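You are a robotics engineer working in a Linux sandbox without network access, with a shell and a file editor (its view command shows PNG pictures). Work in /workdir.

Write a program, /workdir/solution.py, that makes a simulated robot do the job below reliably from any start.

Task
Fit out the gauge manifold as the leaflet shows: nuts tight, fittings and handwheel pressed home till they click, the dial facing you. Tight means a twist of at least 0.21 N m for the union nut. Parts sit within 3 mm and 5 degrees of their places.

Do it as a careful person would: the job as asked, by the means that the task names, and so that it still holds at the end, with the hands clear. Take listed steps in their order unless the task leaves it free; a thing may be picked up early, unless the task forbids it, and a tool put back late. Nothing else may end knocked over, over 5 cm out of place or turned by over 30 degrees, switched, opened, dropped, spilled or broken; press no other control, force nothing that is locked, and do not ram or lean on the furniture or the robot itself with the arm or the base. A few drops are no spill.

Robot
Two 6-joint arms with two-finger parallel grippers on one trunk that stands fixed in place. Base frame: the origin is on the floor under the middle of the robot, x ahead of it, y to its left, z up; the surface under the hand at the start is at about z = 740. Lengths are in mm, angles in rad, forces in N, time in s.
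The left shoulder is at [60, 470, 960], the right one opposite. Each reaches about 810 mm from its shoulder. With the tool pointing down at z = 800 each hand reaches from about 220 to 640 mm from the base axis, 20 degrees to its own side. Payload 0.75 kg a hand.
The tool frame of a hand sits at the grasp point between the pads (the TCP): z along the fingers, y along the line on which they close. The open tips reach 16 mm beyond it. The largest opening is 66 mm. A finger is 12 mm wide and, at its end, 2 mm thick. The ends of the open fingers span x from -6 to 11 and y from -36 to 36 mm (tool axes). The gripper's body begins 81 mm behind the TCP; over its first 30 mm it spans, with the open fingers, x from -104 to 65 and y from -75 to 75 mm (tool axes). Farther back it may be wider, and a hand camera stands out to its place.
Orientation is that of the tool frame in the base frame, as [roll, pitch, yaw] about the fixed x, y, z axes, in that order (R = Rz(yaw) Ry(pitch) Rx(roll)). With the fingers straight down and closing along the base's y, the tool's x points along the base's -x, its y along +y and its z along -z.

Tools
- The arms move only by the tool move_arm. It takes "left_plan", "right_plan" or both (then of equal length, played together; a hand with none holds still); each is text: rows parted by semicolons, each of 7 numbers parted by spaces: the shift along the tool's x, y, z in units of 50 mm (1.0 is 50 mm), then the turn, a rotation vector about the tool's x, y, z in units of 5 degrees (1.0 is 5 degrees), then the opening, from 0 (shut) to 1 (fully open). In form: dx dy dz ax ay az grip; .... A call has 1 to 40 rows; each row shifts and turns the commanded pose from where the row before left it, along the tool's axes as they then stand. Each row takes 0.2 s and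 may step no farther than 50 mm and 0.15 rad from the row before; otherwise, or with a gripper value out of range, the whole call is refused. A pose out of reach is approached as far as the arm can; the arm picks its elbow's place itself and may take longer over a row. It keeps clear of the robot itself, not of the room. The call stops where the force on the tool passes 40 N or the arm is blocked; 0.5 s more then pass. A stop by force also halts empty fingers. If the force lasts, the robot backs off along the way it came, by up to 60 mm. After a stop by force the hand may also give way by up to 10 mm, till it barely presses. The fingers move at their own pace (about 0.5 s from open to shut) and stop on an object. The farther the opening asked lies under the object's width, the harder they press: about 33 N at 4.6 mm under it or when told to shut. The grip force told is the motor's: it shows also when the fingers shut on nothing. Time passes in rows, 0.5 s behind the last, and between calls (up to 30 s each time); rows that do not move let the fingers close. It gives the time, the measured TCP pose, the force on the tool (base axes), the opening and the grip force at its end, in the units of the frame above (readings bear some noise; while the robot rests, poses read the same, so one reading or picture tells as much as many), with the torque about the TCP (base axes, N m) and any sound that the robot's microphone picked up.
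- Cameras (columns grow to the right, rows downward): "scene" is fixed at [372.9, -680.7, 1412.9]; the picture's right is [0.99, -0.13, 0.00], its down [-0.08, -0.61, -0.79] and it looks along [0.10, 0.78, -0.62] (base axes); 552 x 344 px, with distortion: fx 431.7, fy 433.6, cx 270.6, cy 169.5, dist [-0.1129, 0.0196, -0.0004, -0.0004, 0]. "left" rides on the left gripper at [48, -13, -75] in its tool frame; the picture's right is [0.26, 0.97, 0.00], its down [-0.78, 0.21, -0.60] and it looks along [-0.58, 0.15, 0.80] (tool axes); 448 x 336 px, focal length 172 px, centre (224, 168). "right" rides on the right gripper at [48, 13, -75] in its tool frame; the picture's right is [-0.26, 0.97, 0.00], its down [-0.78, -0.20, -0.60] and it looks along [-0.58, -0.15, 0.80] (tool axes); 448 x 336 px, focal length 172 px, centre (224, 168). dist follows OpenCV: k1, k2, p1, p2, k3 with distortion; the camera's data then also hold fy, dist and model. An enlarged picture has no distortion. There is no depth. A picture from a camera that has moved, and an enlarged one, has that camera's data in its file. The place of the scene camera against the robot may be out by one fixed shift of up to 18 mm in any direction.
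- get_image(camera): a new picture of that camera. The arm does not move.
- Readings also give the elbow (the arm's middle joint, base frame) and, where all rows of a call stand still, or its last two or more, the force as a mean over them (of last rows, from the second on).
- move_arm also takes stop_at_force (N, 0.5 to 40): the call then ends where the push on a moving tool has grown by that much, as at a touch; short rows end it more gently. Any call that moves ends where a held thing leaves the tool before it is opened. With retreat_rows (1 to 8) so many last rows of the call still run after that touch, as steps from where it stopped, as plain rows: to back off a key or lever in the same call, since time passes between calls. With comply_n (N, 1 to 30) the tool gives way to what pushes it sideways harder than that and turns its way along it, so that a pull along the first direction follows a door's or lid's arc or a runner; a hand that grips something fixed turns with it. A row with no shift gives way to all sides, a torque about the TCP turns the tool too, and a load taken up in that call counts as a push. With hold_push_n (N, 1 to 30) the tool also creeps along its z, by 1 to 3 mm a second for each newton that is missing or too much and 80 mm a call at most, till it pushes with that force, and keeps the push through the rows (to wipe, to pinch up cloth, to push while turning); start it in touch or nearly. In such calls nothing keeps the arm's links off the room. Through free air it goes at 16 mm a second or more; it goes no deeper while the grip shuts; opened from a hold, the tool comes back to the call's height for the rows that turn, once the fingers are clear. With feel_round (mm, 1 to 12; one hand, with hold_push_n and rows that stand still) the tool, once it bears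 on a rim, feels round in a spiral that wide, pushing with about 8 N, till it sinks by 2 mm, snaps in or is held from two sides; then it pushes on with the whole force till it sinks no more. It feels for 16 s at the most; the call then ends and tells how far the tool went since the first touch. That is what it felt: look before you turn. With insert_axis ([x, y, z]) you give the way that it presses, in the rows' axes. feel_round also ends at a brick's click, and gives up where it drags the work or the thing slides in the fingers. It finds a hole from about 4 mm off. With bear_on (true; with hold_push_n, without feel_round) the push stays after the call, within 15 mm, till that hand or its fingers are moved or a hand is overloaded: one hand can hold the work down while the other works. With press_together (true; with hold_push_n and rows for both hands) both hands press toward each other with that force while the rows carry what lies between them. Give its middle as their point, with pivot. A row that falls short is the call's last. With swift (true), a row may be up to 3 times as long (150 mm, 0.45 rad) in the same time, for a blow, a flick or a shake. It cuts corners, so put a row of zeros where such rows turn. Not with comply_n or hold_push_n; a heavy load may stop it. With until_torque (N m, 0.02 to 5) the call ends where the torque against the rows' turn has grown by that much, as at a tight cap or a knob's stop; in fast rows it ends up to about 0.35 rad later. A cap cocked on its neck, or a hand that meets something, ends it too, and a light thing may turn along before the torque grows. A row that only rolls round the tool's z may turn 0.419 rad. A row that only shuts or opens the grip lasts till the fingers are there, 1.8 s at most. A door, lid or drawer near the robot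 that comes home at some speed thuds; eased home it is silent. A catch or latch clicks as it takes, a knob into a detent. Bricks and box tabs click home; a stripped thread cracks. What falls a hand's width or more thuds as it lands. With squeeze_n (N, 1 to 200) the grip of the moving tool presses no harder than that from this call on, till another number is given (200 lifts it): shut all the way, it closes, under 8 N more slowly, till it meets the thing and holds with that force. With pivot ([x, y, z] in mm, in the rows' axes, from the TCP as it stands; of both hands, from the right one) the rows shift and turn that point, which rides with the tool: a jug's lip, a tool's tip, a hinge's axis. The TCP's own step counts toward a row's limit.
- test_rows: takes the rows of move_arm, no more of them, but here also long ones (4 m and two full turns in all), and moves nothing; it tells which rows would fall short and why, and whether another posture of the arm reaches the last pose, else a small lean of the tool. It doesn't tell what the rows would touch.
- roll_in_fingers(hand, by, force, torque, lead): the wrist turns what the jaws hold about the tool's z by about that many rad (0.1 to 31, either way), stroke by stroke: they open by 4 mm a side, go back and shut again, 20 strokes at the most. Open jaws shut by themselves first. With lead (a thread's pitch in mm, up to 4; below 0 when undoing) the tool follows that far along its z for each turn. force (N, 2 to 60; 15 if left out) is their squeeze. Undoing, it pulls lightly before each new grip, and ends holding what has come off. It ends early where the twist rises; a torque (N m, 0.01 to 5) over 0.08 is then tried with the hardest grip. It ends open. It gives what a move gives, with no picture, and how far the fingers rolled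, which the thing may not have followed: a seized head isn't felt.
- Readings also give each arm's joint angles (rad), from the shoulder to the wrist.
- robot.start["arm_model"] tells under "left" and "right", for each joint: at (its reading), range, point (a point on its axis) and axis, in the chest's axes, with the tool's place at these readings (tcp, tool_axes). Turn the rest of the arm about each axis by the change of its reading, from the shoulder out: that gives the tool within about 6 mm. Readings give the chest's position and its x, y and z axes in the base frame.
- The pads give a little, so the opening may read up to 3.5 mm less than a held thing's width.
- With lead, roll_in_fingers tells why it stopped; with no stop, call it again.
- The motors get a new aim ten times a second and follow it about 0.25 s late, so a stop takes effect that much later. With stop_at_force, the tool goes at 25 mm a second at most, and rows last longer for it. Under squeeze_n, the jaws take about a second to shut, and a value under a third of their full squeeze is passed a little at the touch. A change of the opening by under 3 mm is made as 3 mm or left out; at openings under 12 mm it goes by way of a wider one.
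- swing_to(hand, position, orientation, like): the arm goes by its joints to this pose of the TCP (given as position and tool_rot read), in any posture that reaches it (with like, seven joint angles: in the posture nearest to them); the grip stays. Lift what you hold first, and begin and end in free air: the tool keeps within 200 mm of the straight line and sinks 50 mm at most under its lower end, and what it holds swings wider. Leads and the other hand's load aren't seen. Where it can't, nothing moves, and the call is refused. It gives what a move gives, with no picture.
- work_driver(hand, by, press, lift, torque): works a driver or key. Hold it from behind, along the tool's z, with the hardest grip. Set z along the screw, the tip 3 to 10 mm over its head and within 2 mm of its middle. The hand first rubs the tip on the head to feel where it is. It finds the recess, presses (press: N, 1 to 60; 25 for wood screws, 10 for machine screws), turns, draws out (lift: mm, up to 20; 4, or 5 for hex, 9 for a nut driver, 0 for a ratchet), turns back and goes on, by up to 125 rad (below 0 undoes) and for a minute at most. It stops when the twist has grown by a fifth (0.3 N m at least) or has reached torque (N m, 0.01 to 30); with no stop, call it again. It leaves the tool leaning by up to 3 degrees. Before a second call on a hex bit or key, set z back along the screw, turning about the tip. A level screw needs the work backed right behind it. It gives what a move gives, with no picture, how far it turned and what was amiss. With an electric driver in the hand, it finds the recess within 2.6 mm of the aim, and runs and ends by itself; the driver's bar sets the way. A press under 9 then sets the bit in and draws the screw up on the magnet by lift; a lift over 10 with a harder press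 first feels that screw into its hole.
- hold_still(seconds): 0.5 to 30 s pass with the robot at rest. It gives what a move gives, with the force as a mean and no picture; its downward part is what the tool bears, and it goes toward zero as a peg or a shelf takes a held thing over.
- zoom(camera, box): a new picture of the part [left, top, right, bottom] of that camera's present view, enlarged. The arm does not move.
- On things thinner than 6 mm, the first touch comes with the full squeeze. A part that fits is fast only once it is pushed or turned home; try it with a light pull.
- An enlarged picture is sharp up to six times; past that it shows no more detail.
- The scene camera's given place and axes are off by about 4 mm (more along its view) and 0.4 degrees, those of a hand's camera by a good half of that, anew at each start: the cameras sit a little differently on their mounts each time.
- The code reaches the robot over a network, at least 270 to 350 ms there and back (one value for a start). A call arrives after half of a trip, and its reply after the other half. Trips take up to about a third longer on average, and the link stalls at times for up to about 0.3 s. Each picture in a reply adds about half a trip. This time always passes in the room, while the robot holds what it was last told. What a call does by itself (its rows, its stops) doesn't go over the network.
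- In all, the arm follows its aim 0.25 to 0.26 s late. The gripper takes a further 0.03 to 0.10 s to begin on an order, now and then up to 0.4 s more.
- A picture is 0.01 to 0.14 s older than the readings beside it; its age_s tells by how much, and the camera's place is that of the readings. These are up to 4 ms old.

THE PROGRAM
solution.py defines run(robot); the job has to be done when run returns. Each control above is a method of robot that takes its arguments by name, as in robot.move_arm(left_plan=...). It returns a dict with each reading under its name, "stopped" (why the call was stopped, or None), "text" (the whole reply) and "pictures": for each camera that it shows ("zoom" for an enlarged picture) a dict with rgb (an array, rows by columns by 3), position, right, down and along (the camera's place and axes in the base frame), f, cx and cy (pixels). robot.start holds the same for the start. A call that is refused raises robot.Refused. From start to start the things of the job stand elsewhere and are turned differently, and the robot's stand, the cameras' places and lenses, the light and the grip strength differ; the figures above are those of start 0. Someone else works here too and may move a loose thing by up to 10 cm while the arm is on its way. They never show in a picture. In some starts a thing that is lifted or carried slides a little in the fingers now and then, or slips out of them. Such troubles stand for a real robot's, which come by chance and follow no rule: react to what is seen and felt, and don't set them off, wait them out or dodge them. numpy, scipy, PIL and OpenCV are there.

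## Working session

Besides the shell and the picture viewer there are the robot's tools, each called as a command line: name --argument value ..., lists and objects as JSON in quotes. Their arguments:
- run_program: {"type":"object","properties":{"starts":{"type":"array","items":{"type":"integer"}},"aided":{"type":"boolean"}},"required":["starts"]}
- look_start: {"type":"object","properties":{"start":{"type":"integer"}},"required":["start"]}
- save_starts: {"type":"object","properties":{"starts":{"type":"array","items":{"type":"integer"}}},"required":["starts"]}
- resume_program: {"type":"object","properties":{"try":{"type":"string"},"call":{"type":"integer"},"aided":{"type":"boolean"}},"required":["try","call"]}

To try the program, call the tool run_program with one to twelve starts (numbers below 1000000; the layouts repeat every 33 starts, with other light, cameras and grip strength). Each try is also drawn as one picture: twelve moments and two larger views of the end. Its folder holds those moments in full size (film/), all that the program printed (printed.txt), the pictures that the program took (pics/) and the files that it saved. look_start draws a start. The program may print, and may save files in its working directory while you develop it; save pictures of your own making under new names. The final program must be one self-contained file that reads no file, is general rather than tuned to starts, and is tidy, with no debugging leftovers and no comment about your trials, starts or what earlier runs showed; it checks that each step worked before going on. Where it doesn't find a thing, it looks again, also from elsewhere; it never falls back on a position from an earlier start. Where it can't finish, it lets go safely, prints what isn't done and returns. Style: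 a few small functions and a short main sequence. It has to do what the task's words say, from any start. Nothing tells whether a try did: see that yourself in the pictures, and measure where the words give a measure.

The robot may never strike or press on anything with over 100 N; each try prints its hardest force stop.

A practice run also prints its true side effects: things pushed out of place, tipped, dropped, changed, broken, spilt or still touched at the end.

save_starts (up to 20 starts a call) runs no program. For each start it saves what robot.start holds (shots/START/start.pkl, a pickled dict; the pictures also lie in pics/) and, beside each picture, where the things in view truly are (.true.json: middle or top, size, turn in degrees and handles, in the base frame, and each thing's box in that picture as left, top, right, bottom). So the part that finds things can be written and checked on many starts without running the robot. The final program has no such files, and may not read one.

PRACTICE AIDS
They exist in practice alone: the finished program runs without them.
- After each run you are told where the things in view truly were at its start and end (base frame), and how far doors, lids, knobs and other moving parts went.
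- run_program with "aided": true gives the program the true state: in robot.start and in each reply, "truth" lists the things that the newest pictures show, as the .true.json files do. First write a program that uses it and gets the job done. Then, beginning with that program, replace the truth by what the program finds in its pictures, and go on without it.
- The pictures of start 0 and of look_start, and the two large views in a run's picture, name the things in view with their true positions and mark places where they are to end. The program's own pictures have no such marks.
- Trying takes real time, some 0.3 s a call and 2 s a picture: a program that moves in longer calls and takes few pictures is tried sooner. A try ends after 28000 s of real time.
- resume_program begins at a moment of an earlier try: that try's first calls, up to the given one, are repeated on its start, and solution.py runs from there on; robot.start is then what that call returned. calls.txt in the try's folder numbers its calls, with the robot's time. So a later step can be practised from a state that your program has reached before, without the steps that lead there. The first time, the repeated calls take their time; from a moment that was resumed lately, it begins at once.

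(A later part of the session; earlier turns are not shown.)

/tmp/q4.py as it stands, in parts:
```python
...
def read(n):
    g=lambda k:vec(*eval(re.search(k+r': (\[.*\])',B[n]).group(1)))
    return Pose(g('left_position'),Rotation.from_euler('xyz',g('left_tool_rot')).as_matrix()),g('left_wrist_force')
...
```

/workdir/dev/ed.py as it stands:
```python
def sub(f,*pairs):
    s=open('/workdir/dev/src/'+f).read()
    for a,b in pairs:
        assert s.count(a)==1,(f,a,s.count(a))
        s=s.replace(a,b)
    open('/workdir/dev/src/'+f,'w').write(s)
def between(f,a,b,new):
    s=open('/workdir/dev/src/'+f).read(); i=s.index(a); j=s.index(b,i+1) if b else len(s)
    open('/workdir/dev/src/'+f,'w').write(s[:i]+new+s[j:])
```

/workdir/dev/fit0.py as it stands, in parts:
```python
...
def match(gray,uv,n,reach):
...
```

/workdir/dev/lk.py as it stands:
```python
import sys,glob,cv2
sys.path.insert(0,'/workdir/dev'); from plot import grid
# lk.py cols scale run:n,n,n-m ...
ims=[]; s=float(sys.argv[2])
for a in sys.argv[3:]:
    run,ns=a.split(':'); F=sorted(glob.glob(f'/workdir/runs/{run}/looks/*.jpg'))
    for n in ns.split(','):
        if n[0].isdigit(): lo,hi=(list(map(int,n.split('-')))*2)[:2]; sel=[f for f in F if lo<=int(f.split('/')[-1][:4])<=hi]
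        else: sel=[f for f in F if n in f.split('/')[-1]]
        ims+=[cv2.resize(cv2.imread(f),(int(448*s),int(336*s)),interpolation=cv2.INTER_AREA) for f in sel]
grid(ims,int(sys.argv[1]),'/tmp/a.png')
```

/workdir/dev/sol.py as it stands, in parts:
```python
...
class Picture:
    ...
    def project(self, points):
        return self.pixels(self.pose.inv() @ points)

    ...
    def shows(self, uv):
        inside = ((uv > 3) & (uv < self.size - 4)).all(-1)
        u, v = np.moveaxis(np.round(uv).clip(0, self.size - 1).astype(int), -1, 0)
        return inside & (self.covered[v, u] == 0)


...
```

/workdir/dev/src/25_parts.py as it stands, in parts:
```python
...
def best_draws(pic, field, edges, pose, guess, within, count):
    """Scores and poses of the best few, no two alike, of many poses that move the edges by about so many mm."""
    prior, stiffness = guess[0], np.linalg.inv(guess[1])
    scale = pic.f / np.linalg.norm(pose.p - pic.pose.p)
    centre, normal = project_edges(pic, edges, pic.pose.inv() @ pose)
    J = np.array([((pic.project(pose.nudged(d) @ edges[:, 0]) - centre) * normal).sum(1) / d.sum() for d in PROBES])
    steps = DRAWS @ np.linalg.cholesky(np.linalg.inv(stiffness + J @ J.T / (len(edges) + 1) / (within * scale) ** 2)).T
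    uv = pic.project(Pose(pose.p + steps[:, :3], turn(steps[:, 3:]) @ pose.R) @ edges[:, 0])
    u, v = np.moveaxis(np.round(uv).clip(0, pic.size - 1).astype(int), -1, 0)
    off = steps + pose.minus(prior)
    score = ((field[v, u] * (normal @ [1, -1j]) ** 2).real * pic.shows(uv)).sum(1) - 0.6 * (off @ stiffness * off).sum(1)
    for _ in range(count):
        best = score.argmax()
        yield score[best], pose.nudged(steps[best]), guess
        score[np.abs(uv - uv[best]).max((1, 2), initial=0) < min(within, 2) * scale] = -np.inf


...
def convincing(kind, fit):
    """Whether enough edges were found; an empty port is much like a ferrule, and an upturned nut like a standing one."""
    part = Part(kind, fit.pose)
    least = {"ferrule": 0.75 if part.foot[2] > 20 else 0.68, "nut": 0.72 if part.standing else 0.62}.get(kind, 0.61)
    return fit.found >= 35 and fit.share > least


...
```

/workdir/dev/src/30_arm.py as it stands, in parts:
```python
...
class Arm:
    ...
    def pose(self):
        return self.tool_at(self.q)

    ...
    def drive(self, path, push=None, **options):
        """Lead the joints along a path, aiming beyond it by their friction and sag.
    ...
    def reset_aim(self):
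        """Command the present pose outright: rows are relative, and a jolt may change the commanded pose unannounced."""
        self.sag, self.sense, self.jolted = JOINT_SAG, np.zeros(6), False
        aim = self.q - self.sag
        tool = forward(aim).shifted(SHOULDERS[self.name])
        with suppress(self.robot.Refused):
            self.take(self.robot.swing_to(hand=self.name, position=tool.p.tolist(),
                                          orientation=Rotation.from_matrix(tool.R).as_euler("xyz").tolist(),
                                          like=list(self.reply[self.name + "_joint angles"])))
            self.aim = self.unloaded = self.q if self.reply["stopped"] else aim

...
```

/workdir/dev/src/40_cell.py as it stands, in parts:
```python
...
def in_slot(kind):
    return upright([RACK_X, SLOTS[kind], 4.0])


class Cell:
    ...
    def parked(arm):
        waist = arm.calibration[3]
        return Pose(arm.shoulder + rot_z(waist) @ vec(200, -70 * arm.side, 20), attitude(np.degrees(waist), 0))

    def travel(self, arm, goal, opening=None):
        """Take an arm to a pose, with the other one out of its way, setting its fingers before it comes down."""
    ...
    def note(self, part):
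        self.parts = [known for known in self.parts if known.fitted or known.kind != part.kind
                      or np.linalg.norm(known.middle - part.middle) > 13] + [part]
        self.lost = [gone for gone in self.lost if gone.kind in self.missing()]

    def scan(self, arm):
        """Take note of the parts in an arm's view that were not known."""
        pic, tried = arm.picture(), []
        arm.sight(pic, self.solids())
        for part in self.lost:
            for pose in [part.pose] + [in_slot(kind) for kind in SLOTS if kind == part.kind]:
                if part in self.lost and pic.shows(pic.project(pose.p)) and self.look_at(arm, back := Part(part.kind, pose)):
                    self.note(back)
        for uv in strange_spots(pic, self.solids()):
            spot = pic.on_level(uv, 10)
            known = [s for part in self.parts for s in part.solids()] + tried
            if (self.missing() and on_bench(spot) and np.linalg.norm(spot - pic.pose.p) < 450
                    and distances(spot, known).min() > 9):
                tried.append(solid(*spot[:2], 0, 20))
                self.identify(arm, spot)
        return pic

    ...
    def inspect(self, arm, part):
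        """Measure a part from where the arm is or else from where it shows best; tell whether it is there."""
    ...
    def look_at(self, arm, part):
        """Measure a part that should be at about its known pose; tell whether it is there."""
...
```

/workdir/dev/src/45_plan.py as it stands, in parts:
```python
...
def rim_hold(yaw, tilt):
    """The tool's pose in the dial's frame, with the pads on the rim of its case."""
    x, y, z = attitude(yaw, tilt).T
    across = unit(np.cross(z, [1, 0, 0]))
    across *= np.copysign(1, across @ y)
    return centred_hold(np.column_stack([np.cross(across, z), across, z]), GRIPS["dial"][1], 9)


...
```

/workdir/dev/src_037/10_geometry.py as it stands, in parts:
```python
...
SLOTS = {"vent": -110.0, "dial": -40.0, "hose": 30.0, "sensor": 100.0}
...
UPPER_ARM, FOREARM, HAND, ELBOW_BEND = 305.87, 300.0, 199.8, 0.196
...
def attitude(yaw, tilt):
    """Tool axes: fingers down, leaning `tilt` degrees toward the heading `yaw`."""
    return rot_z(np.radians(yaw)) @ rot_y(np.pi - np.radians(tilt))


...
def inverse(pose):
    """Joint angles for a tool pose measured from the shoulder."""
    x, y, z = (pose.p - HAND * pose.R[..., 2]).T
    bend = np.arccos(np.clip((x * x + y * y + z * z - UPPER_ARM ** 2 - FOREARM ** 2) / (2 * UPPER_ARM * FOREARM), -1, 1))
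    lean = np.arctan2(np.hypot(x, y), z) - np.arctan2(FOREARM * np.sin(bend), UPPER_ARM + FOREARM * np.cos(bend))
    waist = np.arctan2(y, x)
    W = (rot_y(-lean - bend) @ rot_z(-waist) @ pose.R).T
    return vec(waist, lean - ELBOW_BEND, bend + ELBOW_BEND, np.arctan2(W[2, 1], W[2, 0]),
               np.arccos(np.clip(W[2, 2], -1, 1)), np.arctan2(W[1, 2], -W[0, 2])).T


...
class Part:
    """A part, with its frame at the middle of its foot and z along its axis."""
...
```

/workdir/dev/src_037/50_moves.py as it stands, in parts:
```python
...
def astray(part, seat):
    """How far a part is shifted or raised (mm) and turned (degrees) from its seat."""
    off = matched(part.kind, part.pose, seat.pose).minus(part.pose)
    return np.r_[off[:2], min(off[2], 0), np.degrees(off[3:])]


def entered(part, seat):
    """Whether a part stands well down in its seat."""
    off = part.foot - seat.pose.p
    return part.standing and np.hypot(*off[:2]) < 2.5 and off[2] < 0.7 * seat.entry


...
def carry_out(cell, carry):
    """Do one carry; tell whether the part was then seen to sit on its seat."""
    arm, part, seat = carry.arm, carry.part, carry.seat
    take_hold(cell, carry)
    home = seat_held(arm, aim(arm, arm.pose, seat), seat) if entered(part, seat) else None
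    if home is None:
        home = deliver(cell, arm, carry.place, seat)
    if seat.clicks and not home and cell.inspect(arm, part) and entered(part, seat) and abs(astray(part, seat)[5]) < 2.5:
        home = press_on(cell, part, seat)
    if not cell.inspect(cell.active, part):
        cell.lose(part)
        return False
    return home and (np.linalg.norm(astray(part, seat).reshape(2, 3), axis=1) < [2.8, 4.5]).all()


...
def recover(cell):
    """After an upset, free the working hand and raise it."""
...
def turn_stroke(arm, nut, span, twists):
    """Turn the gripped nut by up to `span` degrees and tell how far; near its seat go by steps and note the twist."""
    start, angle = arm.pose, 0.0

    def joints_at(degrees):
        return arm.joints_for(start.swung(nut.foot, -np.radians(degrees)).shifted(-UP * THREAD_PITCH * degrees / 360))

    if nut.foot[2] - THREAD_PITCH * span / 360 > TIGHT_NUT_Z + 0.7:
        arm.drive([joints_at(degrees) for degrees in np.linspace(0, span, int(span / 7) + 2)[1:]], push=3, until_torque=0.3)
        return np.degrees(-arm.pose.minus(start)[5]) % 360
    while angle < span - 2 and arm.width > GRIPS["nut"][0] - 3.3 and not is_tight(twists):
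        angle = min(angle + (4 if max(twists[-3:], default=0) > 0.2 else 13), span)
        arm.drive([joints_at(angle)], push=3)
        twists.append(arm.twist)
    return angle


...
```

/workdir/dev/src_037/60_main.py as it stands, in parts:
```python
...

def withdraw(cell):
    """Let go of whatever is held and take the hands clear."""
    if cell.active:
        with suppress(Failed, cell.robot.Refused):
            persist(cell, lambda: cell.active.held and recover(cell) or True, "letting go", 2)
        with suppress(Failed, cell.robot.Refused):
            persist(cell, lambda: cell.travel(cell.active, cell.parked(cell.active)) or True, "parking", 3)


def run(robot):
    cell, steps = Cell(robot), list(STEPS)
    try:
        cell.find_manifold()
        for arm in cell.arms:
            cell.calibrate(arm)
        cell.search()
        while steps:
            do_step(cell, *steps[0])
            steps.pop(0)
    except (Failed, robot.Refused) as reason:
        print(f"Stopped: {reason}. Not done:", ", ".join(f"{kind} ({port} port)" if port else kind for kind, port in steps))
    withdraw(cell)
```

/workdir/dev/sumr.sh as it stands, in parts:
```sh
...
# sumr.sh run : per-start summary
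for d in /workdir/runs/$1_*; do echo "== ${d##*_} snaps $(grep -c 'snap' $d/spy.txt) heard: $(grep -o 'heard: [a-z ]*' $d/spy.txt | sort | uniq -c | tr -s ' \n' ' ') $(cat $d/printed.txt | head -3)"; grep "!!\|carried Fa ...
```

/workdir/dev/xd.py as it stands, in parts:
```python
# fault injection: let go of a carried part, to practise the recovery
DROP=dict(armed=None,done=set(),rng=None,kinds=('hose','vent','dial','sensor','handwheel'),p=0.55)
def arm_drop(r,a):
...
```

```bash
cd /workdir/dev; cat > /tmp/e.py <<'E'
from ed import *
sub('10_geometry.py',('''    bend = np.arccos(np.clip((x * x + y * y + z * z - UPPER_ARM ** 2 - FOREARM ** 2) / (2 * UPPER_ARM * FOREARM), -1, 1))
''','''    cosine = (x * x + y * y + z * z - UPPER_ARM ** 2 - FOREARM ** 2) / (2 * UPPER_ARM * FOREARM)
    bend = np.arccos(np.clip(cosine, -1, 1))
'''))
sub('25_parts.py',('''    score = ((field[v, u] * (normal @ [1, -1j]) ** 2).real * pic.shows(uv)).sum(1) - 0.6 * (off @ stiffness * off).sum(1)
''','''    agreement = (field[v, u] * (normal @ [1, -1j]) ** 2).real * pic.shows(uv)
    score = agreement.sum(1) - 0.6 * (off @ stiffness * off).sum(1)
'''),
('"""Whether enough edges were found; an empty port is much like a ferrule, and an upturned nut like a standing one."""',
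 '"""Whether enough edges were found; an empty port is much like a ferrule, an upturned nut like a standing one."""'))
sub('30_arm.py',('"""Command the present pose outright: rows are relative, and a jolt may change the commanded pose unannounced."""',
 '"""Command the present pose outright, as rows are relative and a jolt may change the commanded pose."""'))
sub('40_cell.py',('''            for pose in [part.pose] + [in_slot(kind) for kind in SLOTS if kind == part.kind]:
                if part in self.lost and pic.shows(pic.project(pose.p)) and self.look_at(arm, back := Part(part.kind, pose)):
                    self.note(back)
''','''            for pose in [part.pose] + [in_slot(kind) for kind in SLOTS if kind == part.kind]:
                back = Part(part.kind, pose)
                if part in self.lost and pic.shows(pic.project(pose.p)) and self.look_at(arm, back):
                    self.note(back)
'''))
sub('45_plan.py',('    x, y, z = attitude(yaw, tilt).T\n','    _, y, z = attitude(yaw, tilt).T\n'))
sub('50_moves.py',('''    if seat.clicks and not home and cell.inspect(arm, part) and entered(part, seat) and abs(astray(part, seat)[5]) < 2.5:
''','''    if (seat.clicks and not home and cell.inspect(arm, part)
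            and entered(part, seat) and abs(astray(part, seat)[5]) < 2.5):
'''),
('''        arm.drive([joints_at(degrees) for degrees in np.linspace(0, span, int(span / 7) + 2)[1:]], push=3, until_torque=0.3)
''','''        path = [joints_at(degrees) for degrees in np.linspace(0, span, int(span / 7) + 2)[1:]]
        arm.drive(path, push=3, until_torque=0.3)
'''))
between('60_main.py','def withdraw(cell):','def run(robot):','''def withdraw(cell):
    """Let go of whatever is held and take the hands clear."""
    arm = cell.active
    for attempt in range(3 if arm else 0):
        with suppress(Failed, cell.robot.Refused):
            if arm.held or attempt:
                recover(cell)
            cell.travel(arm, cell.parked(arm))
            return


''')
sub('60_main.py',('''        print(f"Stopped: {reason}. Not done:", ", ".join(f"{kind} ({port} port)" if port else kind for kind, port in steps))
''','''        undone = ", ".join(f"{kind} ({port} port)" if port else kind for kind, port in steps)
        print(f"Stopped: {reason}. Not done: {undone}")
'''))
E
PYTHONPATH=. python3 /tmp/e.py; awk 'length>120{print FILENAME":"FNR}' src/*.py; python3 build.py; ./par.sh "3 10003" "7 10004" 200
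sed -i "s/p=0.55/p=0.6/; s/kinds=('hose','vent','dial','sensor','handwheel')/kinds=('hose','vent','dial','sensor')/; s/\*10)+1)/*10)+2)/" xd.py; python3 build.py xh.py xt.py xd.py
```

```text
3 ok [460 100] 16 10s dia[110, -40] l c-14 t28/28 r20.0/20.0 s563/384
10003 ok [ 460 -100] 24 43s drop ferrule[ 37. -65.] t90 | fer[37, -65] r c8 t9/8 r0.9/1.3 s548/550>st | ENDS | drop ferrule[-130.  114.] t90 | drop nut[-40.  40.] t0 | nut[191, -78] r c0 t24/24 r0.3/1
7 ok [460 100] 16 9s dia[110, -40] l c-14 t28/28 r20.0/20.0 s563/384
10004 ok [510  50] 19 19s drop nut[-43. -71.] t90 | dia[110, -40] l c-37 t44/44 r8.6/16.2 s587/411
```

run_program --starts '[165,166,168,170,171,172,173,178,180,183]' --aided true

```text
start 165: the program ran to its end; ended at 2975 s after 1630 calls; force stops 0; side effects: manifold gauge on the floor; picture: runs/039_start165/film.png
truly, at the start (base frame, mm): sealing ferrule middle [389.0, 46.0, 746.0], turned 141.0 degrees; sealing ferrule middle [405.0, 8.0, 746.0], turned 50.0 degrees; sealing ferrule middle [622.0, 145.0, 746.0], turned -171.0 degrees; sealing ferrule middle [528.0, 208.0, 746.0], turned -154.0 degrees; union nut middle [318.0, -62.0, 749.0], turned 62.0 degrees; dial gauge middle [570.0, -40.0, 792.0], turned -90.0 degrees; union nut middle [572.0, -219.0, 749.0], turned 45.0 degrees; vacuum sensor middle [570.0, 100.0, 792.0], turned -90.0 degrees; union nut middle [497.0, -20.0, 749.0], turned 105.0 degrees; vent fitting middle [570.0, -110.0, 779.0], turned -90.0 degrees; union nut middle [267.0, 81.0, 749.0], turned -156.0 degrees; hose nozzle middle [570.0, 30.0, 783.0], turned -90.0 degrees; valve handwheel middle [296.0, -142.0, 752.0], turned 15.0 degrees
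truly, at the end (base frame, mm): sealing ferrule middle [461.0, 120.0, 797.0], turned 149.0 degrees; sealing ferrule middle [460.0, 54.0, 797.0], turned 176.0 degrees; union nut middle [460.0, 54.0, 797.0], turned -131.0 degrees; union nut middle [460.0, -12.0, 797.0], turned -151.0 degrees; vacuum sensor middle [538.0, 13.0, 755.0], turned -6.0 degrees; union nut middle [460.0, -78.0, 797.0], turned -55.0 degrees; vent fitting middle [460.0, -12.0, 813.0], turned -86.0 degrees; union nut middle [460.0, 120.0, 797.0], turned 73.0 degrees; hose nozzle middle [460.0, -78.0, 817.0], turned -116.0 degrees; valve handwheel middle [460.0, -140.0, 802.0], turned 0.0 degrees; wear plate middle [560.0, -635.0, 752.0], turned -90.0 degrees
STEPFAIL dial no dial was found
STEPFAIL sensor no arm can get at the sensor

start 166: the program ran to its end; ended at 2112 s after 1087 calls; force stops 0; side effects: none; picture: runs/039_start166/film.png
truly, at the start (base frame, mm): sealing ferrule middle [634.0, 114.0, 746.0], turned 164.0 degrees; sealing ferrule middle [443.0, 84.0, 746.0], turned 60.0 degrees; sealing ferrule middle [282.0, 128.0, 746.0], turned -4.0 degrees; sealing ferrule middle [310.0, 231.0, 746.0], turned 150.0 degrees; union nut middle [356.0, 139.0, 749.0], turned -19.0 degrees; dial gauge middle [520.0, 110.0, 792.0], turned -90.0 degrees; union nut middle [282.0, -24.0, 749.0], turned -109.0 degrees; vacuum sensor middle [520.0, 250.0, 792.0], turned -90.0 degrees; union nut middle [401.0, -66.0, 749.0], turned 113.0 degrees; vent fitting middle [520.0, 40.0, 779.0], turned -90.0 degrees; union nut middle [469.0, -59.0, 749.0], turned -162.0 degrees; valve handwheel middle [312.0, 297.0, 752.0], turned -18.0 degrees
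truly, at the end (base frame, mm): union nut middle [410.0, 204.0, 797.0], turned 75.0 degrees; dial gauge middle [410.0, 270.0, 826.0], turned -89.0 degrees; union nut middle [410.0, 270.0, 797.0], turned 67.0 degrees; vacuum sensor middle [410.0, 204.0, 826.0], turned 42.0 degrees; union nut middle [410.0, 138.0, 797.0], turned -21.0 degrees; vent fitting middle [410.0, 138.0, 813.0], turned -63.0 degrees; union nut middle [410.0, 72.0, 797.0], turned 45.0 degrees; hose nozzle middle [410.0, 72.0, 817.0], turned -79.0 degrees; valve handwheel middle [410.0, 10.0, 802.0], turned -20.0 degrees; wear plate middle [510.0, -485.0, 752.0], turned -90.0 degrees; gear case middle [600.0, -485.0, 757.0], turned -90.0 degrees

start 168: the program ran to its end; ended at 1720 s after 999 calls; force stops 0; side effects: none; picture: runs/039_start168/film.png
truly, at the start (base frame, mm): sealing ferrule middle [684.0, 176.0, 746.0], turned 106.0 degrees; sealing ferrule middle [430.0, 65.0, 746.0], turned -63.0 degrees; sealing ferrule middle [419.0, 270.0, 746.0], turned 54.0 degrees; sealing ferrule middle [507.0, 151.0, 746.0], turned -103.0 degrees; union nut middle [370.0, 253.0, 749.0], turned 161.0 degrees; dial gauge middle [570.0, 60.0, 792.0], turned -90.0 degrees; union nut middle [299.0, -138.0, 749.0], turned 124.0 degrees; vacuum sensor middle [570.0, 200.0, 792.0], turned -90.0 degrees; union nut middle [304.0, 179.0, 749.0], turned 26.0 degrees; vent fitting middle [570.0, -10.0, 779.0], turned -90.0 degrees; union nut middle [517.0, -101.0, 749.0], turned 12.0 degrees; hose nozzle middle [570.0, 130.0, 783.0], turned -90.0 degrees; valve handwheel middle [325.0, -20.0, 752.0], turned -97.0 degrees
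truly, at the end (base frame, mm): union nut middle [460.0, 154.0, 797.0], turned -66.0 degrees; dial gauge middle [460.0, 220.0, 826.0], turned -89.0 degrees; union nut middle [460.0, 88.0, 797.0], turned -60.0 degrees; vacuum sensor middle [460.0, 154.0, 826.0], turned -161.0 degrees; union nut middle [460.0, 220.0, 797.0], turned -131.0 degrees; vent fitting middle [460.0, 88.0, 813.0], turned -79.0 degrees; union nut middle [460.0, 22.0, 797.0], turned -126.0 degrees; hose nozzle middle [460.0, 22.0, 817.0], turned -106.0 degrees; valve handwheel middle [460.0, -40.0, 802.0], turned -109.0 degrees; wear plate middle [560.0, -535.0, 752.0], turned -90.0 degrees

start 170: the program ran to its end; ended at 2966 s after 1365 calls; force stops 0; side effects: none; picture: runs/039_start170/film.png
truly, at the start (base frame, mm): sealing ferrule middle [380.0, 16.0, 746.0], turned 67.0 degrees; sealing ferrule middle [526.0, 28.0, 746.0], turned 166.0 degrees; sealing ferrule middle [276.0, 120.0, 746.0], turned -121.0 degrees; union nut middle [275.0, -151.0, 749.0], turned 96.0 degrees; dial gauge middle [570.0, -40.0, 792.0], turned -90.0 degrees; union nut middle [359.0, -276.0, 749.0], turned -39.0 degrees; vacuum sensor middle [570.0, 100.0, 792.0], turned -90.0 degrees; union nut middle [450.0, -264.0, 749.0], turned -32.0 degrees; vent fitting middle [570.0, -110.0, 779.0], turned -90.0 degrees; union nut middle [318.0, -4.0, 749.0], turned -147.0 degrees; hose nozzle middle [570.0, 30.0, 783.0], turned -90.0 degrees; valve handwheel middle [423.0, 212.0, 752.0], turned 163.0 degrees
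truly, at the end (base frame, mm): union nut middle [460.0, 54.0, 797.0], turned -15.0 degrees; dial gauge middle [460.0, 120.0, 826.0], turned -91.0 degrees; union nut middle [460.0, -78.0, 797.0], turned 116.0 degrees; vacuum sensor middle [707.0, 94.0, 755.0], turned -169.0 degrees; union nut middle [460.0, -12.0, 797.0], turned 150.0 degrees; vent fitting middle [680.0, -33.0, 751.0], turned -56.0 degrees; union nut middle [460.0, 120.0, 797.0], turned 70.0 degrees; hose nozzle middle [460.0, -78.0, 817.0], turned -119.0 degrees; valve handwheel middle [460.0, -140.0, 802.0], turned 110.0 degrees; wear plate middle [560.0, -635.0, 752.0], turned -90.0 degrees
STEPFAIL vent no vent was found
STEPFAIL sensor no sensor was found

start 171: the program ran to its end; ended at 2083 s after 1087 calls; force stops 0; side effects: manifold gauge on the floor; manifold gauge broken; picture: runs/039_start171/film.png
truly, at the start (base frame, mm): sealing ferrule middle [505.0, 42.0, 746.0], turned -94.0 degrees; sealing ferrule middle [475.0, 118.0, 746.0], turned 54.0 degrees; sealing ferrule middle [431.0, -76.0, 746.0], turned -143.0 degrees; sealing ferrule middle [404.0, -162.0, 746.0], turned -110.0 degrees; union nut middle [296.0, 97.0, 749.0], turned -69.0 degrees; dial gauge middle [570.0, -140.0, 792.0], turned -90.0 degrees; union nut middle [649.0, -186.0, 749.0], turned -71.0 degrees; vacuum sensor middle [570.0, 0.0, 792.0], turned -90.0 degrees; union nut middle [557.0, -327.0, 749.0], turned 169.0 degrees; vent fitting middle [570.0, -210.0, 779.0], turned -90.0 degrees; union nut middle [398.0, -301.0, 749.0], turned -172.0 degrees; hose nozzle middle [570.0, -70.0, 783.0], turned -90.0 degrees; valve handwheel middle [310.0, -130.0, 752.0], turned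 -114.0 degrees
truly, at the end (base frame, mm): sealing ferrule middle [460.0, 20.0, 797.0], turned 38.0 degrees; union nut middle [460.0, 20.0, 797.0], turned 81.0 degrees; union nut middle [460.0, -178.0, 797.0], turned 59.0 degrees; vacuum sensor middle [460.0, -46.0, 826.0], turned -101.0 degrees; union nut middle [460.0, -46.0, 797.0], turned 34.0 degrees; vent fitting middle [460.0, -112.0, 813.0], turned -75.0 degrees; union nut middle [460.0, -112.0, 797.0], turned -17.0 degrees; hose nozzle middle [460.0, -178.0, 817.0], turned -66.0 degrees; valve handwheel middle [460.0, -240.0, 802.0], turned -146.0 degrees
STEPFAIL dial no dial was found

start 172: the program ran to its end; ended at 1721 s after 867 calls; force stops 0; side effects: none; picture: runs/039_start172/film.png
truly, at the start (base frame, mm): sealing ferrule middle [415.0, 280.0, 746.0], turned 79.0 degrees; sealing ferrule middle [525.0, 254.0, 746.0], turned 103.0 degrees; sealing ferrule middle [371.0, 125.0, 746.0], turned -33.0 degrees; sealing ferrule middle [292.0, 232.0, 746.0], turned 140.0 degrees; union nut middle [406.0, 67.0, 749.0], turned 64.0 degrees; dial gauge middle [570.0, 60.0, 792.0], turned -90.0 degrees; union nut middle [515.0, -121.0, 749.0], turned 36.0 degrees; vacuum sensor middle [570.0, 200.0, 792.0], turned -90.0 degrees; union nut middle [413.0, -143.0, 749.0], turned -173.0 degrees; union nut middle [366.0, 202.0, 749.0], turned -115.0 degrees; hose nozzle middle [570.0, 130.0, 783.0], turned -90.0 degrees; valve handwheel middle [293.0, -171.0, 752.0], turned 96.0 degrees
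truly, at the end (base frame, mm): sealing ferrule middle [461.0, 88.0, 797.0], turned 60.0 degrees; sealing ferrule middle [460.0, 220.0, 797.0], turned 152.0 degrees; union nut middle [460.0, 154.0, 797.0], turned -121.0 degrees; dial gauge middle [516.0, 44.0, 751.0], turned 173.0 degrees; union nut middle [460.0, 88.0, 797.0], turned -99.0 degrees; vacuum sensor middle [460.0, 154.0, 826.0], turned -100.0 degrees; union nut middle [460.0, 22.0, 797.0], turned -6.0 degrees; vent fitting middle [599.0, -4.0, 751.0], turned -14.0 degrees; union nut middle [460.0, 220.0, 797.0], turned 106.0 degrees; hose nozzle middle [460.0, 22.0, 817.0], turned -107.0 degrees; valve handwheel middle [460.0, -40.0, 802.0], turned 84.0 degrees; wear plate middle [560.0, -535.0, 752.0], turned -90.0 degrees
STEPFAIL vent no arm can get at the vent
STEPFAIL dial no arm can get at the dial

start 173: the program ran to its end; ended at 1730 s after 1022 calls; force stops 0; side effects: none; picture: runs/039_start173/film.png
truly, at the start (base frame, mm): sealing ferrule middle [407.0, 254.0, 746.0], turned -54.0 degrees; sealing ferrule middle [477.0, -2.0, 746.0], turned -81.0 degrees; sealing ferrule middle [416.0, 48.0, 746.0], turned 5.0 degrees; sealing ferrule middle [324.0, 113.0, 746.0], turned -161.0 degrees; union nut middle [547.0, -112.0, 749.0], turned 153.0 degrees; dial gauge middle [620.0, 10.0, 792.0], turned -90.0 degrees; union nut middle [310.0, 258.0, 749.0], turned -10.0 degrees; vacuum sensor middle [620.0, 150.0, 792.0], turned -90.0 degrees; union nut middle [357.0, -207.0, 749.0], turned -119.0 degrees; vent fitting middle [620.0, -60.0, 779.0], turned -90.0 degrees; union nut middle [422.0, -32.0, 749.0], turned 7.0 degrees; hose nozzle middle [620.0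, 80.0, 783.0], turned -90.0 degrees; valve handwheel middle [402.0, 198.0, 752.0], turned 155.0 degrees
truly, at the end (base frame, mm): union nut middle [510.0, -28.0, 797.0], turned 16.0 degrees; dial gauge middle [683.0, 85.0, 751.0], turned 126.0 degrees; union nut middle [510.0, 170.0, 797.0], turned -150.0 degrees; vacuum sensor middle [510.0, 104.0, 826.0], turned 5.0 degrees; union nut middle [510.0, 38.0, 797.0], turned -78.0 degrees; vent fitting middle [510.0, 38.0, 813.0], turned -81.0 degrees; union nut middle [510.0, 104.0, 797.0], turned 179.0 degrees; hose nozzle middle [510.0, -28.0, 817.0], turned -110.0 degrees; valve handwheel middle [510.0, -90.0, 802.0], turned 119.0 degrees
STEPFAIL dial no arm can get at the dial

start 178: the program ran to its end; ended at 1894 s after 1111 calls; force stops 0; side effects: manifold ferrule on the floor; picture: runs/039_start178/film.png
truly, at the start (base frame, mm): sealing ferrule middle [385.0, 123.0, 746.0], turned 93.0 degrees; sealing ferrule middle [386.0, 40.0, 746.0], turned -94.0 degrees; sealing ferrule middle [528.0, 194.0, 746.0], turned -50.0 degrees; sealing ferrule middle [323.0, 224.0, 746.0], turned 88.0 degrees; union nut middle [504.0, 29.0, 749.0], turned -31.0 degrees; dial gauge middle [570.0, -40.0, 792.0], turned -90.0 degrees; union nut middle [347.0, -238.0, 749.0], turned -65.0 degrees; vacuum sensor middle [570.0, 100.0, 792.0], turned -90.0 degrees; union nut middle [303.0, -5.0, 749.0], turned -14.0 degrees; vent fitting middle [570.0, -110.0, 779.0], turned -90.0 degrees; union nut middle [376.0, -3.0, 749.0], turned -80.0 degrees; hose nozzle middle [570.0, 30.0, 783.0], turned -90.0 degrees; valve handwheel middle [348.0, -104.0, 752.0], turned 97.0 degrees
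truly, at the end (base frame, mm): union nut middle [460.0, 120.0, 797.0], turned 107.0 degrees; dial gauge middle [460.0, 120.0, 826.0], turned -91.0 degrees; union nut middle [460.0, -78.0, 797.0], turned -81.0 degrees; vacuum sensor middle [460.0, 54.0, 826.0], turned -126.0 degrees; union nut middle [460.0, -12.0, 797.0], turned 120.0 degrees; vent fitting middle [460.0, -12.0, 813.0], turned 137.0 degrees; union nut middle [460.0, 54.0, 797.0], turned 74.0 degrees; hose nozzle middle [518.0, 16.0, 749.0], turned -33.0 degrees; valve handwheel middle [460.0, -140.0, 802.0], turned 85.0 degrees; wear plate middle [560.0, -635.0, 752.0], turned -90.0 degrees
STEPFAIL ferrule no arm can get at the ferrule
STEPFAIL hose no arm can get at the hose

start 180: the program ran to its end; ended at 1789 s after 980 calls; force stops 0; side effects: none; picture: runs/039_start180/film.png
truly, at the start (base frame, mm): sealing ferrule middle [385.0, 84.0, 746.0], turned 150.0 degrees; sealing ferrule middle [399.0, 151.0, 746.0], turned 125.0 degrees; sealing ferrule middle [510.0, -106.0, 746.0], turned -79.0 degrees; sealing ferrule middle [515.0, -48.0, 746.0], turned -15.0 degrees; union nut middle [389.0, -38.0, 749.0], turned 78.0 degrees; dial gauge middle [570.0, -90.0, 792.0], turned -90.0 degrees; union nut middle [408.0, -111.0, 749.0], turned 7.0 degrees; vacuum sensor middle [570.0, 50.0, 792.0], turned -90.0 degrees; union nut middle [321.0, -181.0, 749.0], turned 43.0 degrees; vent fitting middle [570.0, -160.0, 779.0], turned -90.0 degrees; union nut middle [278.0, -261.0, 749.0], turned 84.0 degrees; hose nozzle middle [570.0, -20.0, 783.0], turned -90.0 degrees; valve handwheel middle [317.0, -110.0, 752.0], turned 138.0 degrees
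truly, at the end (base frame, mm): sealing ferrule middle [460.0, 4.0, 797.0], turned 139.0 degrees; sealing ferrule middle [460.0, -62.0, 797.0], turned -72.0 degrees; dial gauge middle [460.0, 70.0, 826.0], turned -91.0 degrees; union nut middle [460.0, 4.0, 797.0], turned 160.0 degrees; vacuum sensor middle [515.0, 34.0, 755.0], turned -3.0 degrees; union nut middle [460.0, -62.0, 797.0], turned -175.0 degrees; vent fitting middle [537.0, -127.0, 751.0], turned -23.0 degrees; union nut middle [460.0, -128.0, 797.0], turned -103.0 degrees; hose nozzle middle [460.0, -128.0, 817.0], turned -90.0 degrees; valve handwheel middle [460.0, -190.0, 802.0], turned 110.0 degrees
STEPFAIL vent no arm can get at the vent
STEPFAIL sensor no arm can get at the sensor

start 183: the program ran to its end; ended at 3918 s after 1555 calls; force stops 0; side effects: none; picture: runs/039_start183/film.png
truly, at the start (base frame, mm): sealing ferrule middle [271.0, -76.0, 746.0], turned 81.0 degrees; sealing ferrule middle [260.0, 39.0, 746.0], turned -157.0 degrees; sealing ferrule middle [381.0, -4.0, 746.0], turned -92.0 degrees; sealing ferrule middle [511.0, -169.0, 746.0], turned -87.0 degrees; union nut middle [362.0, -111.0, 749.0], turned -169.0 degrees; dial gauge middle [570.0, -140.0, 792.0], turned -90.0 degrees; union nut middle [339.0, 75.0, 749.0], turned 110.0 degrees; vacuum sensor middle [570.0, 0.0, 792.0], turned -90.0 degrees; union nut middle [416.0, -129.0, 749.0], turned 89.0 degrees; vent fitting middle [570.0, -210.0, 779.0], turned -90.0 degrees; union nut middle [527.0, -312.0, 749.0], turned 17.0 degrees; hose nozzle middle [570.0, -70.0, 783.0], turned -90.0 degrees; valve handwheel middle [303.0, -209.0, 752.0], turned -1.0 degrees
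truly, at the end (base frame, mm): union nut middle [460.0, -46.0, 797.0], turned 34.0 degrees; dial gauge middle [705.0, -197.0, 751.0], turned -175.0 degrees; union nut middle [460.0, 20.0, 797.0], turned -98.0 degrees; vacuum sensor middle [460.0, -46.0, 826.0], turned -34.0 degrees; union nut middle [460.0, -178.0, 797.0], turned -78.0 degrees; vent fitting middle [460.0, -112.0, 813.0], turned 72.0 degrees; union nut middle [460.0, -112.0, 797.0], turned -127.0 degrees; hose nozzle middle [546.0, -172.0, 749.0], turned 177.0 degrees; valve handwheel middle [460.0, -240.0, 802.0], turned -19.0 degrees
STEPFAIL hose no arm can get at the hose
STEPFAIL dial fitting the dial did not succeed
```

```bash
cd /workdir/dev; n=$(grep -n 'STEPFAIL ferrule' ../runs/039_start178/log.txt | cut -d: -f1); head -$n ../runs/039_start178/log.txt | grep -v 'spot.*s0\.[0-5]' | tail -42 | sed -E 's/stopped in row [0-9]+ \((left|right) hand\): //' | awk '{ if (length($0)>170) print substr($0,1,100) " ... " substr($0,length($0)-64); else print }'
```

```text
#118 hand ferrule n83 s0.92 moved(tool) [-0.1,0.0,0.4] [-0.3,-0.3,-0.0] w 14.8
#121 hand ferrule n80 s0.89 moved(tool) [0.1,-0.1,-0.3] [0.1,0.1,0.0] w 14.8
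#144 push True 7.7@0/0.8 5.1@1/1.3 4.1@1/1.5 4.2@1/1.4 4.2@2/1.4 2.9@3/0.8 2.5@3/0.4 2.4@3/0.4 2.0@4 ... 5/0.2 2.0@6/0.2 1.4@7/0.3 0.9@7/0.3 0.8@7/0.3 0.4@8/0.4 0.8@8/0.4
#148 look ferrule n84 s0.93 True at [0.1,119.9,51.2] moved [0.1,-0.1,0.5] tilt 0.9 
#148 carried True
#148 STEP 1 ferrule sensor real 391s
#148 CARRY nut [43.5,30.0,1.1] tilt 0 left cost 56 cant 0 tool 16/16 reach 586/428 to [-140.0,60.0,-0.0]
#153 look nut n131 s0.83 True at [43.3,28.5,1.5] moved [-0.2,-1.5,0.4] tilt 0.5 
#158 hand nut n134 s0.82 moved(tool) [0.3,-0.1,0.8] [0.1,-0.1,-0.0] w 31.2
#161 hand nut n146 s0.91 moved(tool) [0.2,0.0,-0.3] [-0.1,0.2,0.0] w 31.2
#168 push True 2.2@0/0.8 1.0@1/1.3 1.1@1/1.2 1.0@2/0.5
#172 look nut n175 s0.93 True at [-140.1,59.4,0.6] moved [-0.1,-0.6,0.6] tilt 0.5 
#172 carried True
#172 CARRY ferrule [-72.6,42.1,1.3] tilt 0 left cost 25 cant 0 tool 8/8 reach 511/551 to [0.0,54.0,50.7]
#177 look ferrule n103 s0.88 True at [-74.2,40.3,1.1] moved [-1.6,-1.8,-0.1] tilt 0.1 
#188 hand ferrule n81 s0.93 moved(tool) [-0.3,-0.1,0.3] [-0.2,-0.3,0.0] w 14.8
#191 hand ferrule n76 s0.87 moved(tool) [-0.0,0.0,0.0] [-0.2,0.1,0.0] w 14.8
#201 push False 6.0@0/0.5 6.2@0/0.8 5.9@1/0.7 5.8@2/0.8 5.8@3/0.7
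#204 hand ferrule n76 s0.84 moved(tool) [0.3,-0.0,1.9] [0.1,-0.1,-0.0] w 14.8
#222 push True 3.3@0/0.1 3.1@0/0.6 3.3@1/0.6 3.3@2/0.2 3.4@3/0.5 3.4@4/0.6 2.8@5/0.7 2.5@5/0.6 1.2@6/1.0 0.9@6/0.7 0.9@7/0.8 0.9@8/0.8
#226 look ferrule n75 s0.83 True at [-0.6,55.0,51.3] moved [-0.6,1.0,0.6] tilt 0.4 
#226 carried True
#226 STEP 2 ferrule vent real 495s
#226 CARRY ferrule [67.4,194.1,0.2] tilt 0 left cost 40 cant 0 tool 22/22 reach 464/549 to [0.0,-12.0,50.7]
#229 look ferrule n0 s0.00 False at [67.4,194.1,0.2] moved [0.0,0.0,0.0] tilt 0.1 
#234 look ferrule n0 s0.00 False at [67.4,194.1,0.2] moved [0.0,0.0,0.0] tilt 0.1 
#234 !! Upset the ferrule is not where it was
#234 recover 
#238 look ferrule n0 s0.00 False at [67.4,194.1,0.2] moved [0.0,0.0,0.0] tilt 0.1 
#239 spot [72.7,144.9] ferrule n99 s0.83 [69.6,143.0,0.4] tilt 0 missing []
#239 searched v110,-110 d110,-40 h110,30 s110,100 n-84,-4 n-156,-4 n-113,-237 h-111,-104 n-140,59 f227,-266 f70,143 missing []
#239 CARRY ferrule [69.6,143.0,0.4] tilt 0 left cost 41 cant -0 tool 22/22 reach 494/552 to [0.0,-12.0,50.7]
#240 reset left  [0.2,0.3,1.0] w 65.4 
#245 look ferrule n108 s0.95 True at [69.3,142.6,1.1] moved [-0.3,-0.4,0.7] tilt 0.1 
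#257 hand ferrule n82 s0.94 moved(tool) [-0.1,-0.1,0.3] [-0.3,-0.4,0.1] w 14.8
#260 hand ferrule n84 s0.95 moved(tool) [-0.2,0.1,0.3] [0.1,0.1,-0.0] w 14.8
#280 push True 5.8@0/0.6 4.0@0/0.7 4.1@0/0.7 4.3@1/0.1 3.8@2/0.2 3.9@2/0.3 4.2@3/0.2 3.9@4/0.2 2.8@5/0.8 2.4@5/0.8 2.3@5/0.8 2.0@6/0.6 1.7@7/0.7 0.9@9/0.8 0.8@9/0.7
#284 look ferrule n76 s0.84 True at [-0.6,-11.6,51.5] moved [-0.6,0.4,0.8] tilt 0.1 
#284 carried True
#284 STEP 3 ferrule hose real 572s
#284 !! Failed no arm can get at the ferrule
#284 STEPFAIL ferrule no arm can get at the ferrule
```

```bash
cd /workdir/dev; head -42 ../runs/039_start178/log.txt | cut -c1-150 | grep -v '^#1[12][0-9] hand'; ls ../runs/039_start178 ../runs/039_start178/film | tr '\n' ' ' | cut -c1-500
```

```text
#5 reset left  [-0.5,0.4,1.0] w 66.1 
#16 calibrated left [-0.7,0.3,-0.2,2.2,0.6,-2.3]
#18 reset right  [-1.3,-0.8,-0.2] w 66.1 
#29 calibrated right [0.4,0.2,-0.3,-0.6,-1.5,0.8]
#31 spot [-87.7,0.3] nut n151 s0.79 [-84.0,-3.6,1.0] tilt 0 missing ['ferrule', 'nut', 'handwheel']
#32 spot [50.3,27.8] nut n140 s0.80 [44.5,29.8,1.7] tilt 0 missing ['ferrule', 'nut', 'handwheel']
#33 spot [-154.8,-2.3] nut n124 s0.87 [-155.5,-3.8,1.6] tilt 1 missing ['ferrule', 'nut', 'handwheel']
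#34 spot [-76.7,41.9] ferrule n95 s0.81 [-72.6,42.1,1.3] tilt 0 missing ['ferrule', 'nut', 'handwheel']
#35 spot [-127.6,-116.3] handwheel n152 s0.88 [-111.0,-102.7,1.3] tilt 0 missing ['ferrule', 'nut']
#38 spot [-107.2,-240.6] nut n180 s0.93 [-112.8,-237.4,0.8] tilt 0 missing ['ferrule']
#39 spot [-70.6,120.4] ferrule n99 s0.85 [-74.5,122.4,0.4] tilt 0 missing ['ferrule']
#40 spot [-142.6,226.2] ferrule n105 s0.91 [-136.8,222.8,0.3] tilt 0 missing ['ferrule']
#41 spot [-163.9,239.2] nut n47 s0.31 [-136.7,217.5,0.1] tilt 0 missing ['ferrule']
#42 spot [-29.2,-86.0] nut n74 s0.43 [-29.6,-109.1,0.1] tilt 0 missing ['ferrule']
#45 spot [211.1,-268.6] ferrule n45 s0.39 [210.0,-264.4,0.0] tilt 0 missing ['ferrule']
#46 spot [-106.6,-127.2] handwheel n111 s0.82 [-110.7,-103.6,1.3] tilt 0 missing ['ferrule']
#47 spot [-93.8,-120.6] handwheel n118 s0.86 [-110.6,-103.1,1.5] tilt 0 missing ['ferrule']
#50 spot [64.7,198.8] ferrule n91 s0.93 [67.4,194.1,0.2] tilt 0 missing []
#50 searched v110,-110 d110,-40 h110,30 s110,100 n-84,-4 n45,30 n-156,-4 f-73,42 n-113,-237 f-74,122 f-137,223 h-111,-103 f67,194 missing []
#50 STEP 0 ferrule dial real 169s
#50 CARRY ferrule [-74.5,122.4,0.4] tilt 0 left cost 16 cant 0 tool 0/0 reach 478/536 to [0.0,120.0,50.7]
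#56 look ferrule n112 s0.96 True at [-75.1,123.4,0.8] moved [-0.6,1.0,0.5] tilt 0.2 
#61 hand ferrule n85 s0.96 moved(tool) [-0.1,-0.2,0.2] [0.1,-0.0,-0.0] w 14.8
#62 !! Upset stopped in row 7 (left hand): the held thing left the tool; the commanded pose is now the measured one
#62 recover 
#66 look ferrule n60 s0.51 False at [-8.1,123.2,71.3] moved [-2.9,4.7,-7.2] tilt 1.5 
#67 spot [-100.8,-81.5] ferrule n35 s0.59 [-99.7,-85.4,11.5] tilt 90 missing ['ferrule']
#68 reset left  [0.7,-0.8,2.4] w 9.9 
#73 look ferrule n69 s0.58 False at [-3.3,125.3,74.0] moved [1.9,6.8,-4.5] tilt 1.9 
#74 spot [69.7,55.1] nut n61 s0.91 [44.7,28.6,0.8] tilt 0 missing ['ferrule']
#75 spot [-30.8,112.2] ferrule n28 s1.00 [-7.1,109.3,8.1] tilt 89 missing ['ferrule']
#78 look ferrule n21 s0.26 False at [-6.1,118.8,75.1] moved [-0.9,0.3,-3.4] tilt 1.4 
#79 spot [-123.9,-81.8] handwheel n92 s0.84 [-111.5,-103.7,1.0] tilt 1 missing ['ferrule']
#82 spot [220.9,-226.8] handwheel n67 s0.38 [220.1,-244.0,0.2] tilt 0 missing ['ferrule']
#85 look ferrule n28 s0.24 False at [-6.5,119.1,75.6] moved [-1.3,0.6,-2.9] tilt 1.2 
#86 spot [38.0,241.6] ferrule n46 s0.43 [40.6,261.5,12.9] tilt 92 missing ['ferrule']
#87 spot [124.3,243.0] ferrule n26 s0.22 [126.2,246.2,11.1] tilt 93 missing ['ferrule']
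#90 spot [29.7,53.3] nut n113 s0.92 [43.5,30.0,1.1] tilt 0 missing ['ferrule']
#91 spot [29.1,108.7] ferrule n46 s0.98 [8.7,106.4,9.2] tilt 88 missing ['ferrule']
#94 look ferrule n16 s0.14 False at [-4.4,118.7,82.3] moved [0.8,0.2,3.8] tilt 0.7 
#95 spot [-31.2,112.2] handwheel n76 s0.42 [-36.7,94.7,0.0] tilt 0 missing ['ferrule']
#98 spot [219.0,-198.6] handwheel n49 s0.28 [235.0,-189.2,0.1] tilt 0 missing ['ferrule']
../runs/039_start178: calls.txt ck_0.pkl ck_1.pkl ck_10.pkl ck_11.pkl ck_12.pkl ck_2.pkl ck_3.pkl ck_4.pkl ck_5.pkl ck_6.pkl ck_7.pkl ck_8.pkl ck_9.pkl film film.png log.txt looks pics printed.txt solution.py spy.txt  ../runs/039_start178/film: 00_0s.png 01_63s.png 02_108s.png 03_186s.png 04_293s.png 05_458s.png 06_634s.png 07_829s.png 08_1021s.png 09_1256s.png 10_1551s.png 11_1894s.png 
```

```bash
cd /workdir/dev; sed -n 43,52p ../runs/039_start178/log.txt | cut -c1-150; n=$(grep -m1 'spot.*missing \[\]' <(sed -n '43,$p' ../runs/039_start178/log.txt) | sed -E 's/^#([0-9]+).*/\1/'); python3 lk.py 4 0.7 039_start178:66,73,91,$n
```

```text
#101 look ferrule n12 s0.10 False at [-5.5,119.1,78.0] moved [-0.3,0.6,-0.5] tilt 0.8 
#102 spot [-26.5,105.2] nut n67 s0.42 [-30.6,88.8,0.0] tilt 0 missing ['ferrule']
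#103 spot [-25.1,119.1] nut n74 s0.46 [-30.1,88.0,0.0] tilt 0 missing ['ferrule']
#107 spot [212.3,-269.9] ferrule n58 s0.71 [226.5,-265.5,12.5] tilt 94 missing []
#107 searched v110,-110 d110,-40 h110,30 s110,100 n-84,-4 n-156,-4 f-73,42 n-113,-237 f-137,223 f67,194 h-111,-104 n44,30 f227,-266 missing []
#107 CARRY ferrule [-136.8,222.8,0.3] tilt 0 left cost 16 cant -0 tool 0/0 reach 362/535 to [0.0,120.0,50.7]
#113 look ferrule n114 s0.96 True at [-137.9,224.6,0.5] moved [-1.2,1.8,0.2] tilt 0.1 
#118 hand ferrule n83 s0.92 moved(tool) [-0.1,0.0,0.4] [-0.3,-0.3,-0.0] w 14.8
#121 hand ferrule n80 s0.89 moved(tool) [0.1,-0.1,-0.3] [0.1,0.1,0.0] w 14.8
#144 push True 7.7@0/0.8 5.1@1/1.3 4.1@1/1.5 4.2@1/1.4 4.2@2/1.4 2.9@3/0.8 2.5@3/0.4 2.4@3/0.4 2.0@4/0.1 2.0@5/0.2 2.0@6/0.2 1.4@7/0.3 0.9@7/0.3 0.8@7
```

View /tmp/a.png

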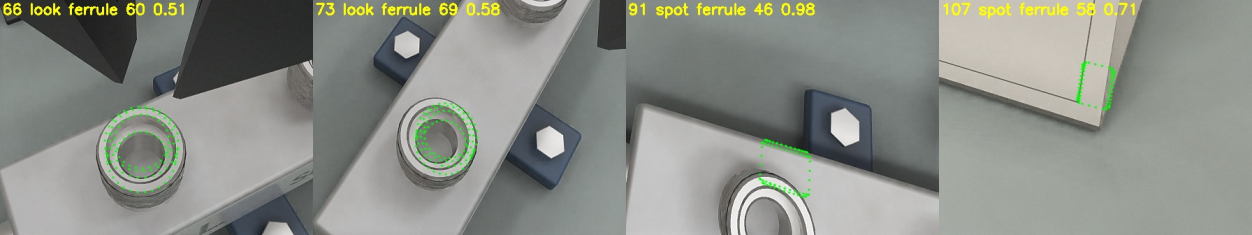

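```bash
cd /workdir/dev; python3 - <<'E'
import glob,re,os,numpy as np
rows=[]
for d in sorted(glob.glob('/workdir/runs/03[3-9]_*')):
    f=d+'/log.txt'
    if not os.path.exists(f): continue
    L=open(f).read().split('\n')
    for i,l in enumerate(L):
        m=re.match(r'#(\d+) spot \S+ (\w+) n(\d+) s([\d.]+) \[(.*?)\] tilt (\d+) missing \[\]',l)
        if m and any('!!' in x for x in L[:i]):
            p=np.array(eval(m.group(5))); res='?'
            for x in L[i+1:]:
                q=re.match(r'#\d+ look (\w+) n(\d+) s([\d.]+) (\w+) at \[(.*?)\]',x)
                if q and q.group(1)==m.group(2) and np.linalg.norm(np.array(eval(q.group(5)))-p)<15:
                    res=q.group(4)[0]
                    if res=='T': break
                elif res=='F' or 'STEPFAIL' in x: break
            if 20<int(m.group(6)) or res!='T': rows.append((m.group(2),res,float(m.group(4)),int(m.group(3)),int(m.group(6)),os.path.basename(d)[1:3]+'_'+d.split('start')[1]))
for k in sorted({r[0] for r in rows}):
    print(k,' '.join('%s%.2f/n%d/t%d'%r[1:5]+('(%s)'%r[5] if r[1]=='F' else '') for r in sorted(rows) if r[0]==k))
E
for s in 165 166 168 170 171 172 173 178 180 183; do echo "$s: $(grep 'INJECT\|STEPFAIL\|left the tool' ../runs/039_start$s/log.txt | sed -E 's/ w 0.0//; s/.*left the tool.*/REALSLIP/; s/^#[0-9]+ //; s/ foot//; s/\.[0-9]//g; s/STEPFAIL \w+/FAIL/' | tr '\n' ';')"; done
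```

```text
dial ?0.67/n144/t90 ?0.75/n176/t90 ?0.76/n143/t91 ?0.81/n176/t90 ?0.82/n167/t90 ?0.86/n124/t91 T0.68/n112/t92 T0.82/n186/t109
ferrule ?0.71/n58/t94 F0.69/n72/t90(34_13) T0.84/n81/t90
handwheel ?0.59/n102/t0 ?0.92/n163/t180 T0.64/n117/t59 T0.71/n128/t61 T0.72/n132/t59 T0.85/n164/t179
hose ?0.74/n86/t89 ?0.75/n179/t90 ?0.76/n104/t89 ?0.78/n149/t90 ?0.81/n154/t91 ?0.82/n141/t92
nut ?0.65/n87/t0 F0.75/n144/t1(34_7) T0.78/n138/t180 T0.81/n215/t180 T0.81/n234/t180 T0.84/n226/t180
sensor ?0.73/n130/t107 ?0.73/n170/t90 ?0.79/n163/t90 ?0.80/n191/t87 ?0.86/n83/t90 T0.70/n143/t87 T0.77/n134/t123 T0.77/n165/t87 T0.84/n181/t91
vent ?0.64/n63/t78 ?0.77/n111/t84 ?0.89/n71/t85 ?0.92/n147/t84 F0.62/n55/t85(36_77) F0.65/n53/t84(36_77) F0.65/n68/t87(36_69) T0.78/n77/t89 T0.81/n112/t96 T0.82/n114/t84 T0.84/n116/t84 T0.87/n116/t84 T0.87/n146/t82 T0.91/n62/t83
165: INJECT vent [49,-48,80];INJECT dial [47,62,81];FAIL no dial was found;INJECT sensor [0,53,92];FAIL no arm can get at the sensor;
166: INJECT vent [86,-90,60];INJECT sensor [39,63,77];
168: INJECT sensor [0,53,95];
170: INJECT vent [86,-87,74];FAIL no vent was found;INJECT sensor [91,88,73];FAIL no sensor was found;
171: INJECT dial [45,64,79];FAIL no dial was found;
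172: INJECT vent [90,-89,73];FAIL no arm can get at the vent;INJECT dial [87,8,72];FAIL no arm can get at the dial;
173: INJECT dial [48,47,93];FAIL no arm can get at the dial;INJECT sensor [38,64,81];
178: REALSLIP;FAIL no arm can get at the ferrule;INJECT hose [40,-32,77];FAIL no arm can get at the hose;INJECT vent [42,-52,85];
180: INJECT vent [59,-57,81];FAIL no arm can get at the vent;INJECT dial [85,3,69];INJECT sensor [49,72,81];FAIL no arm can get at the sensor;
183: INJECT hose [23,-55,90];FAIL no arm can get at the hose;INJECT vent [53,-58,72];INJECT dial [83,-32,115];FAIL fitting the dial did not succeed;INJECT sensor [48,81,82];
```

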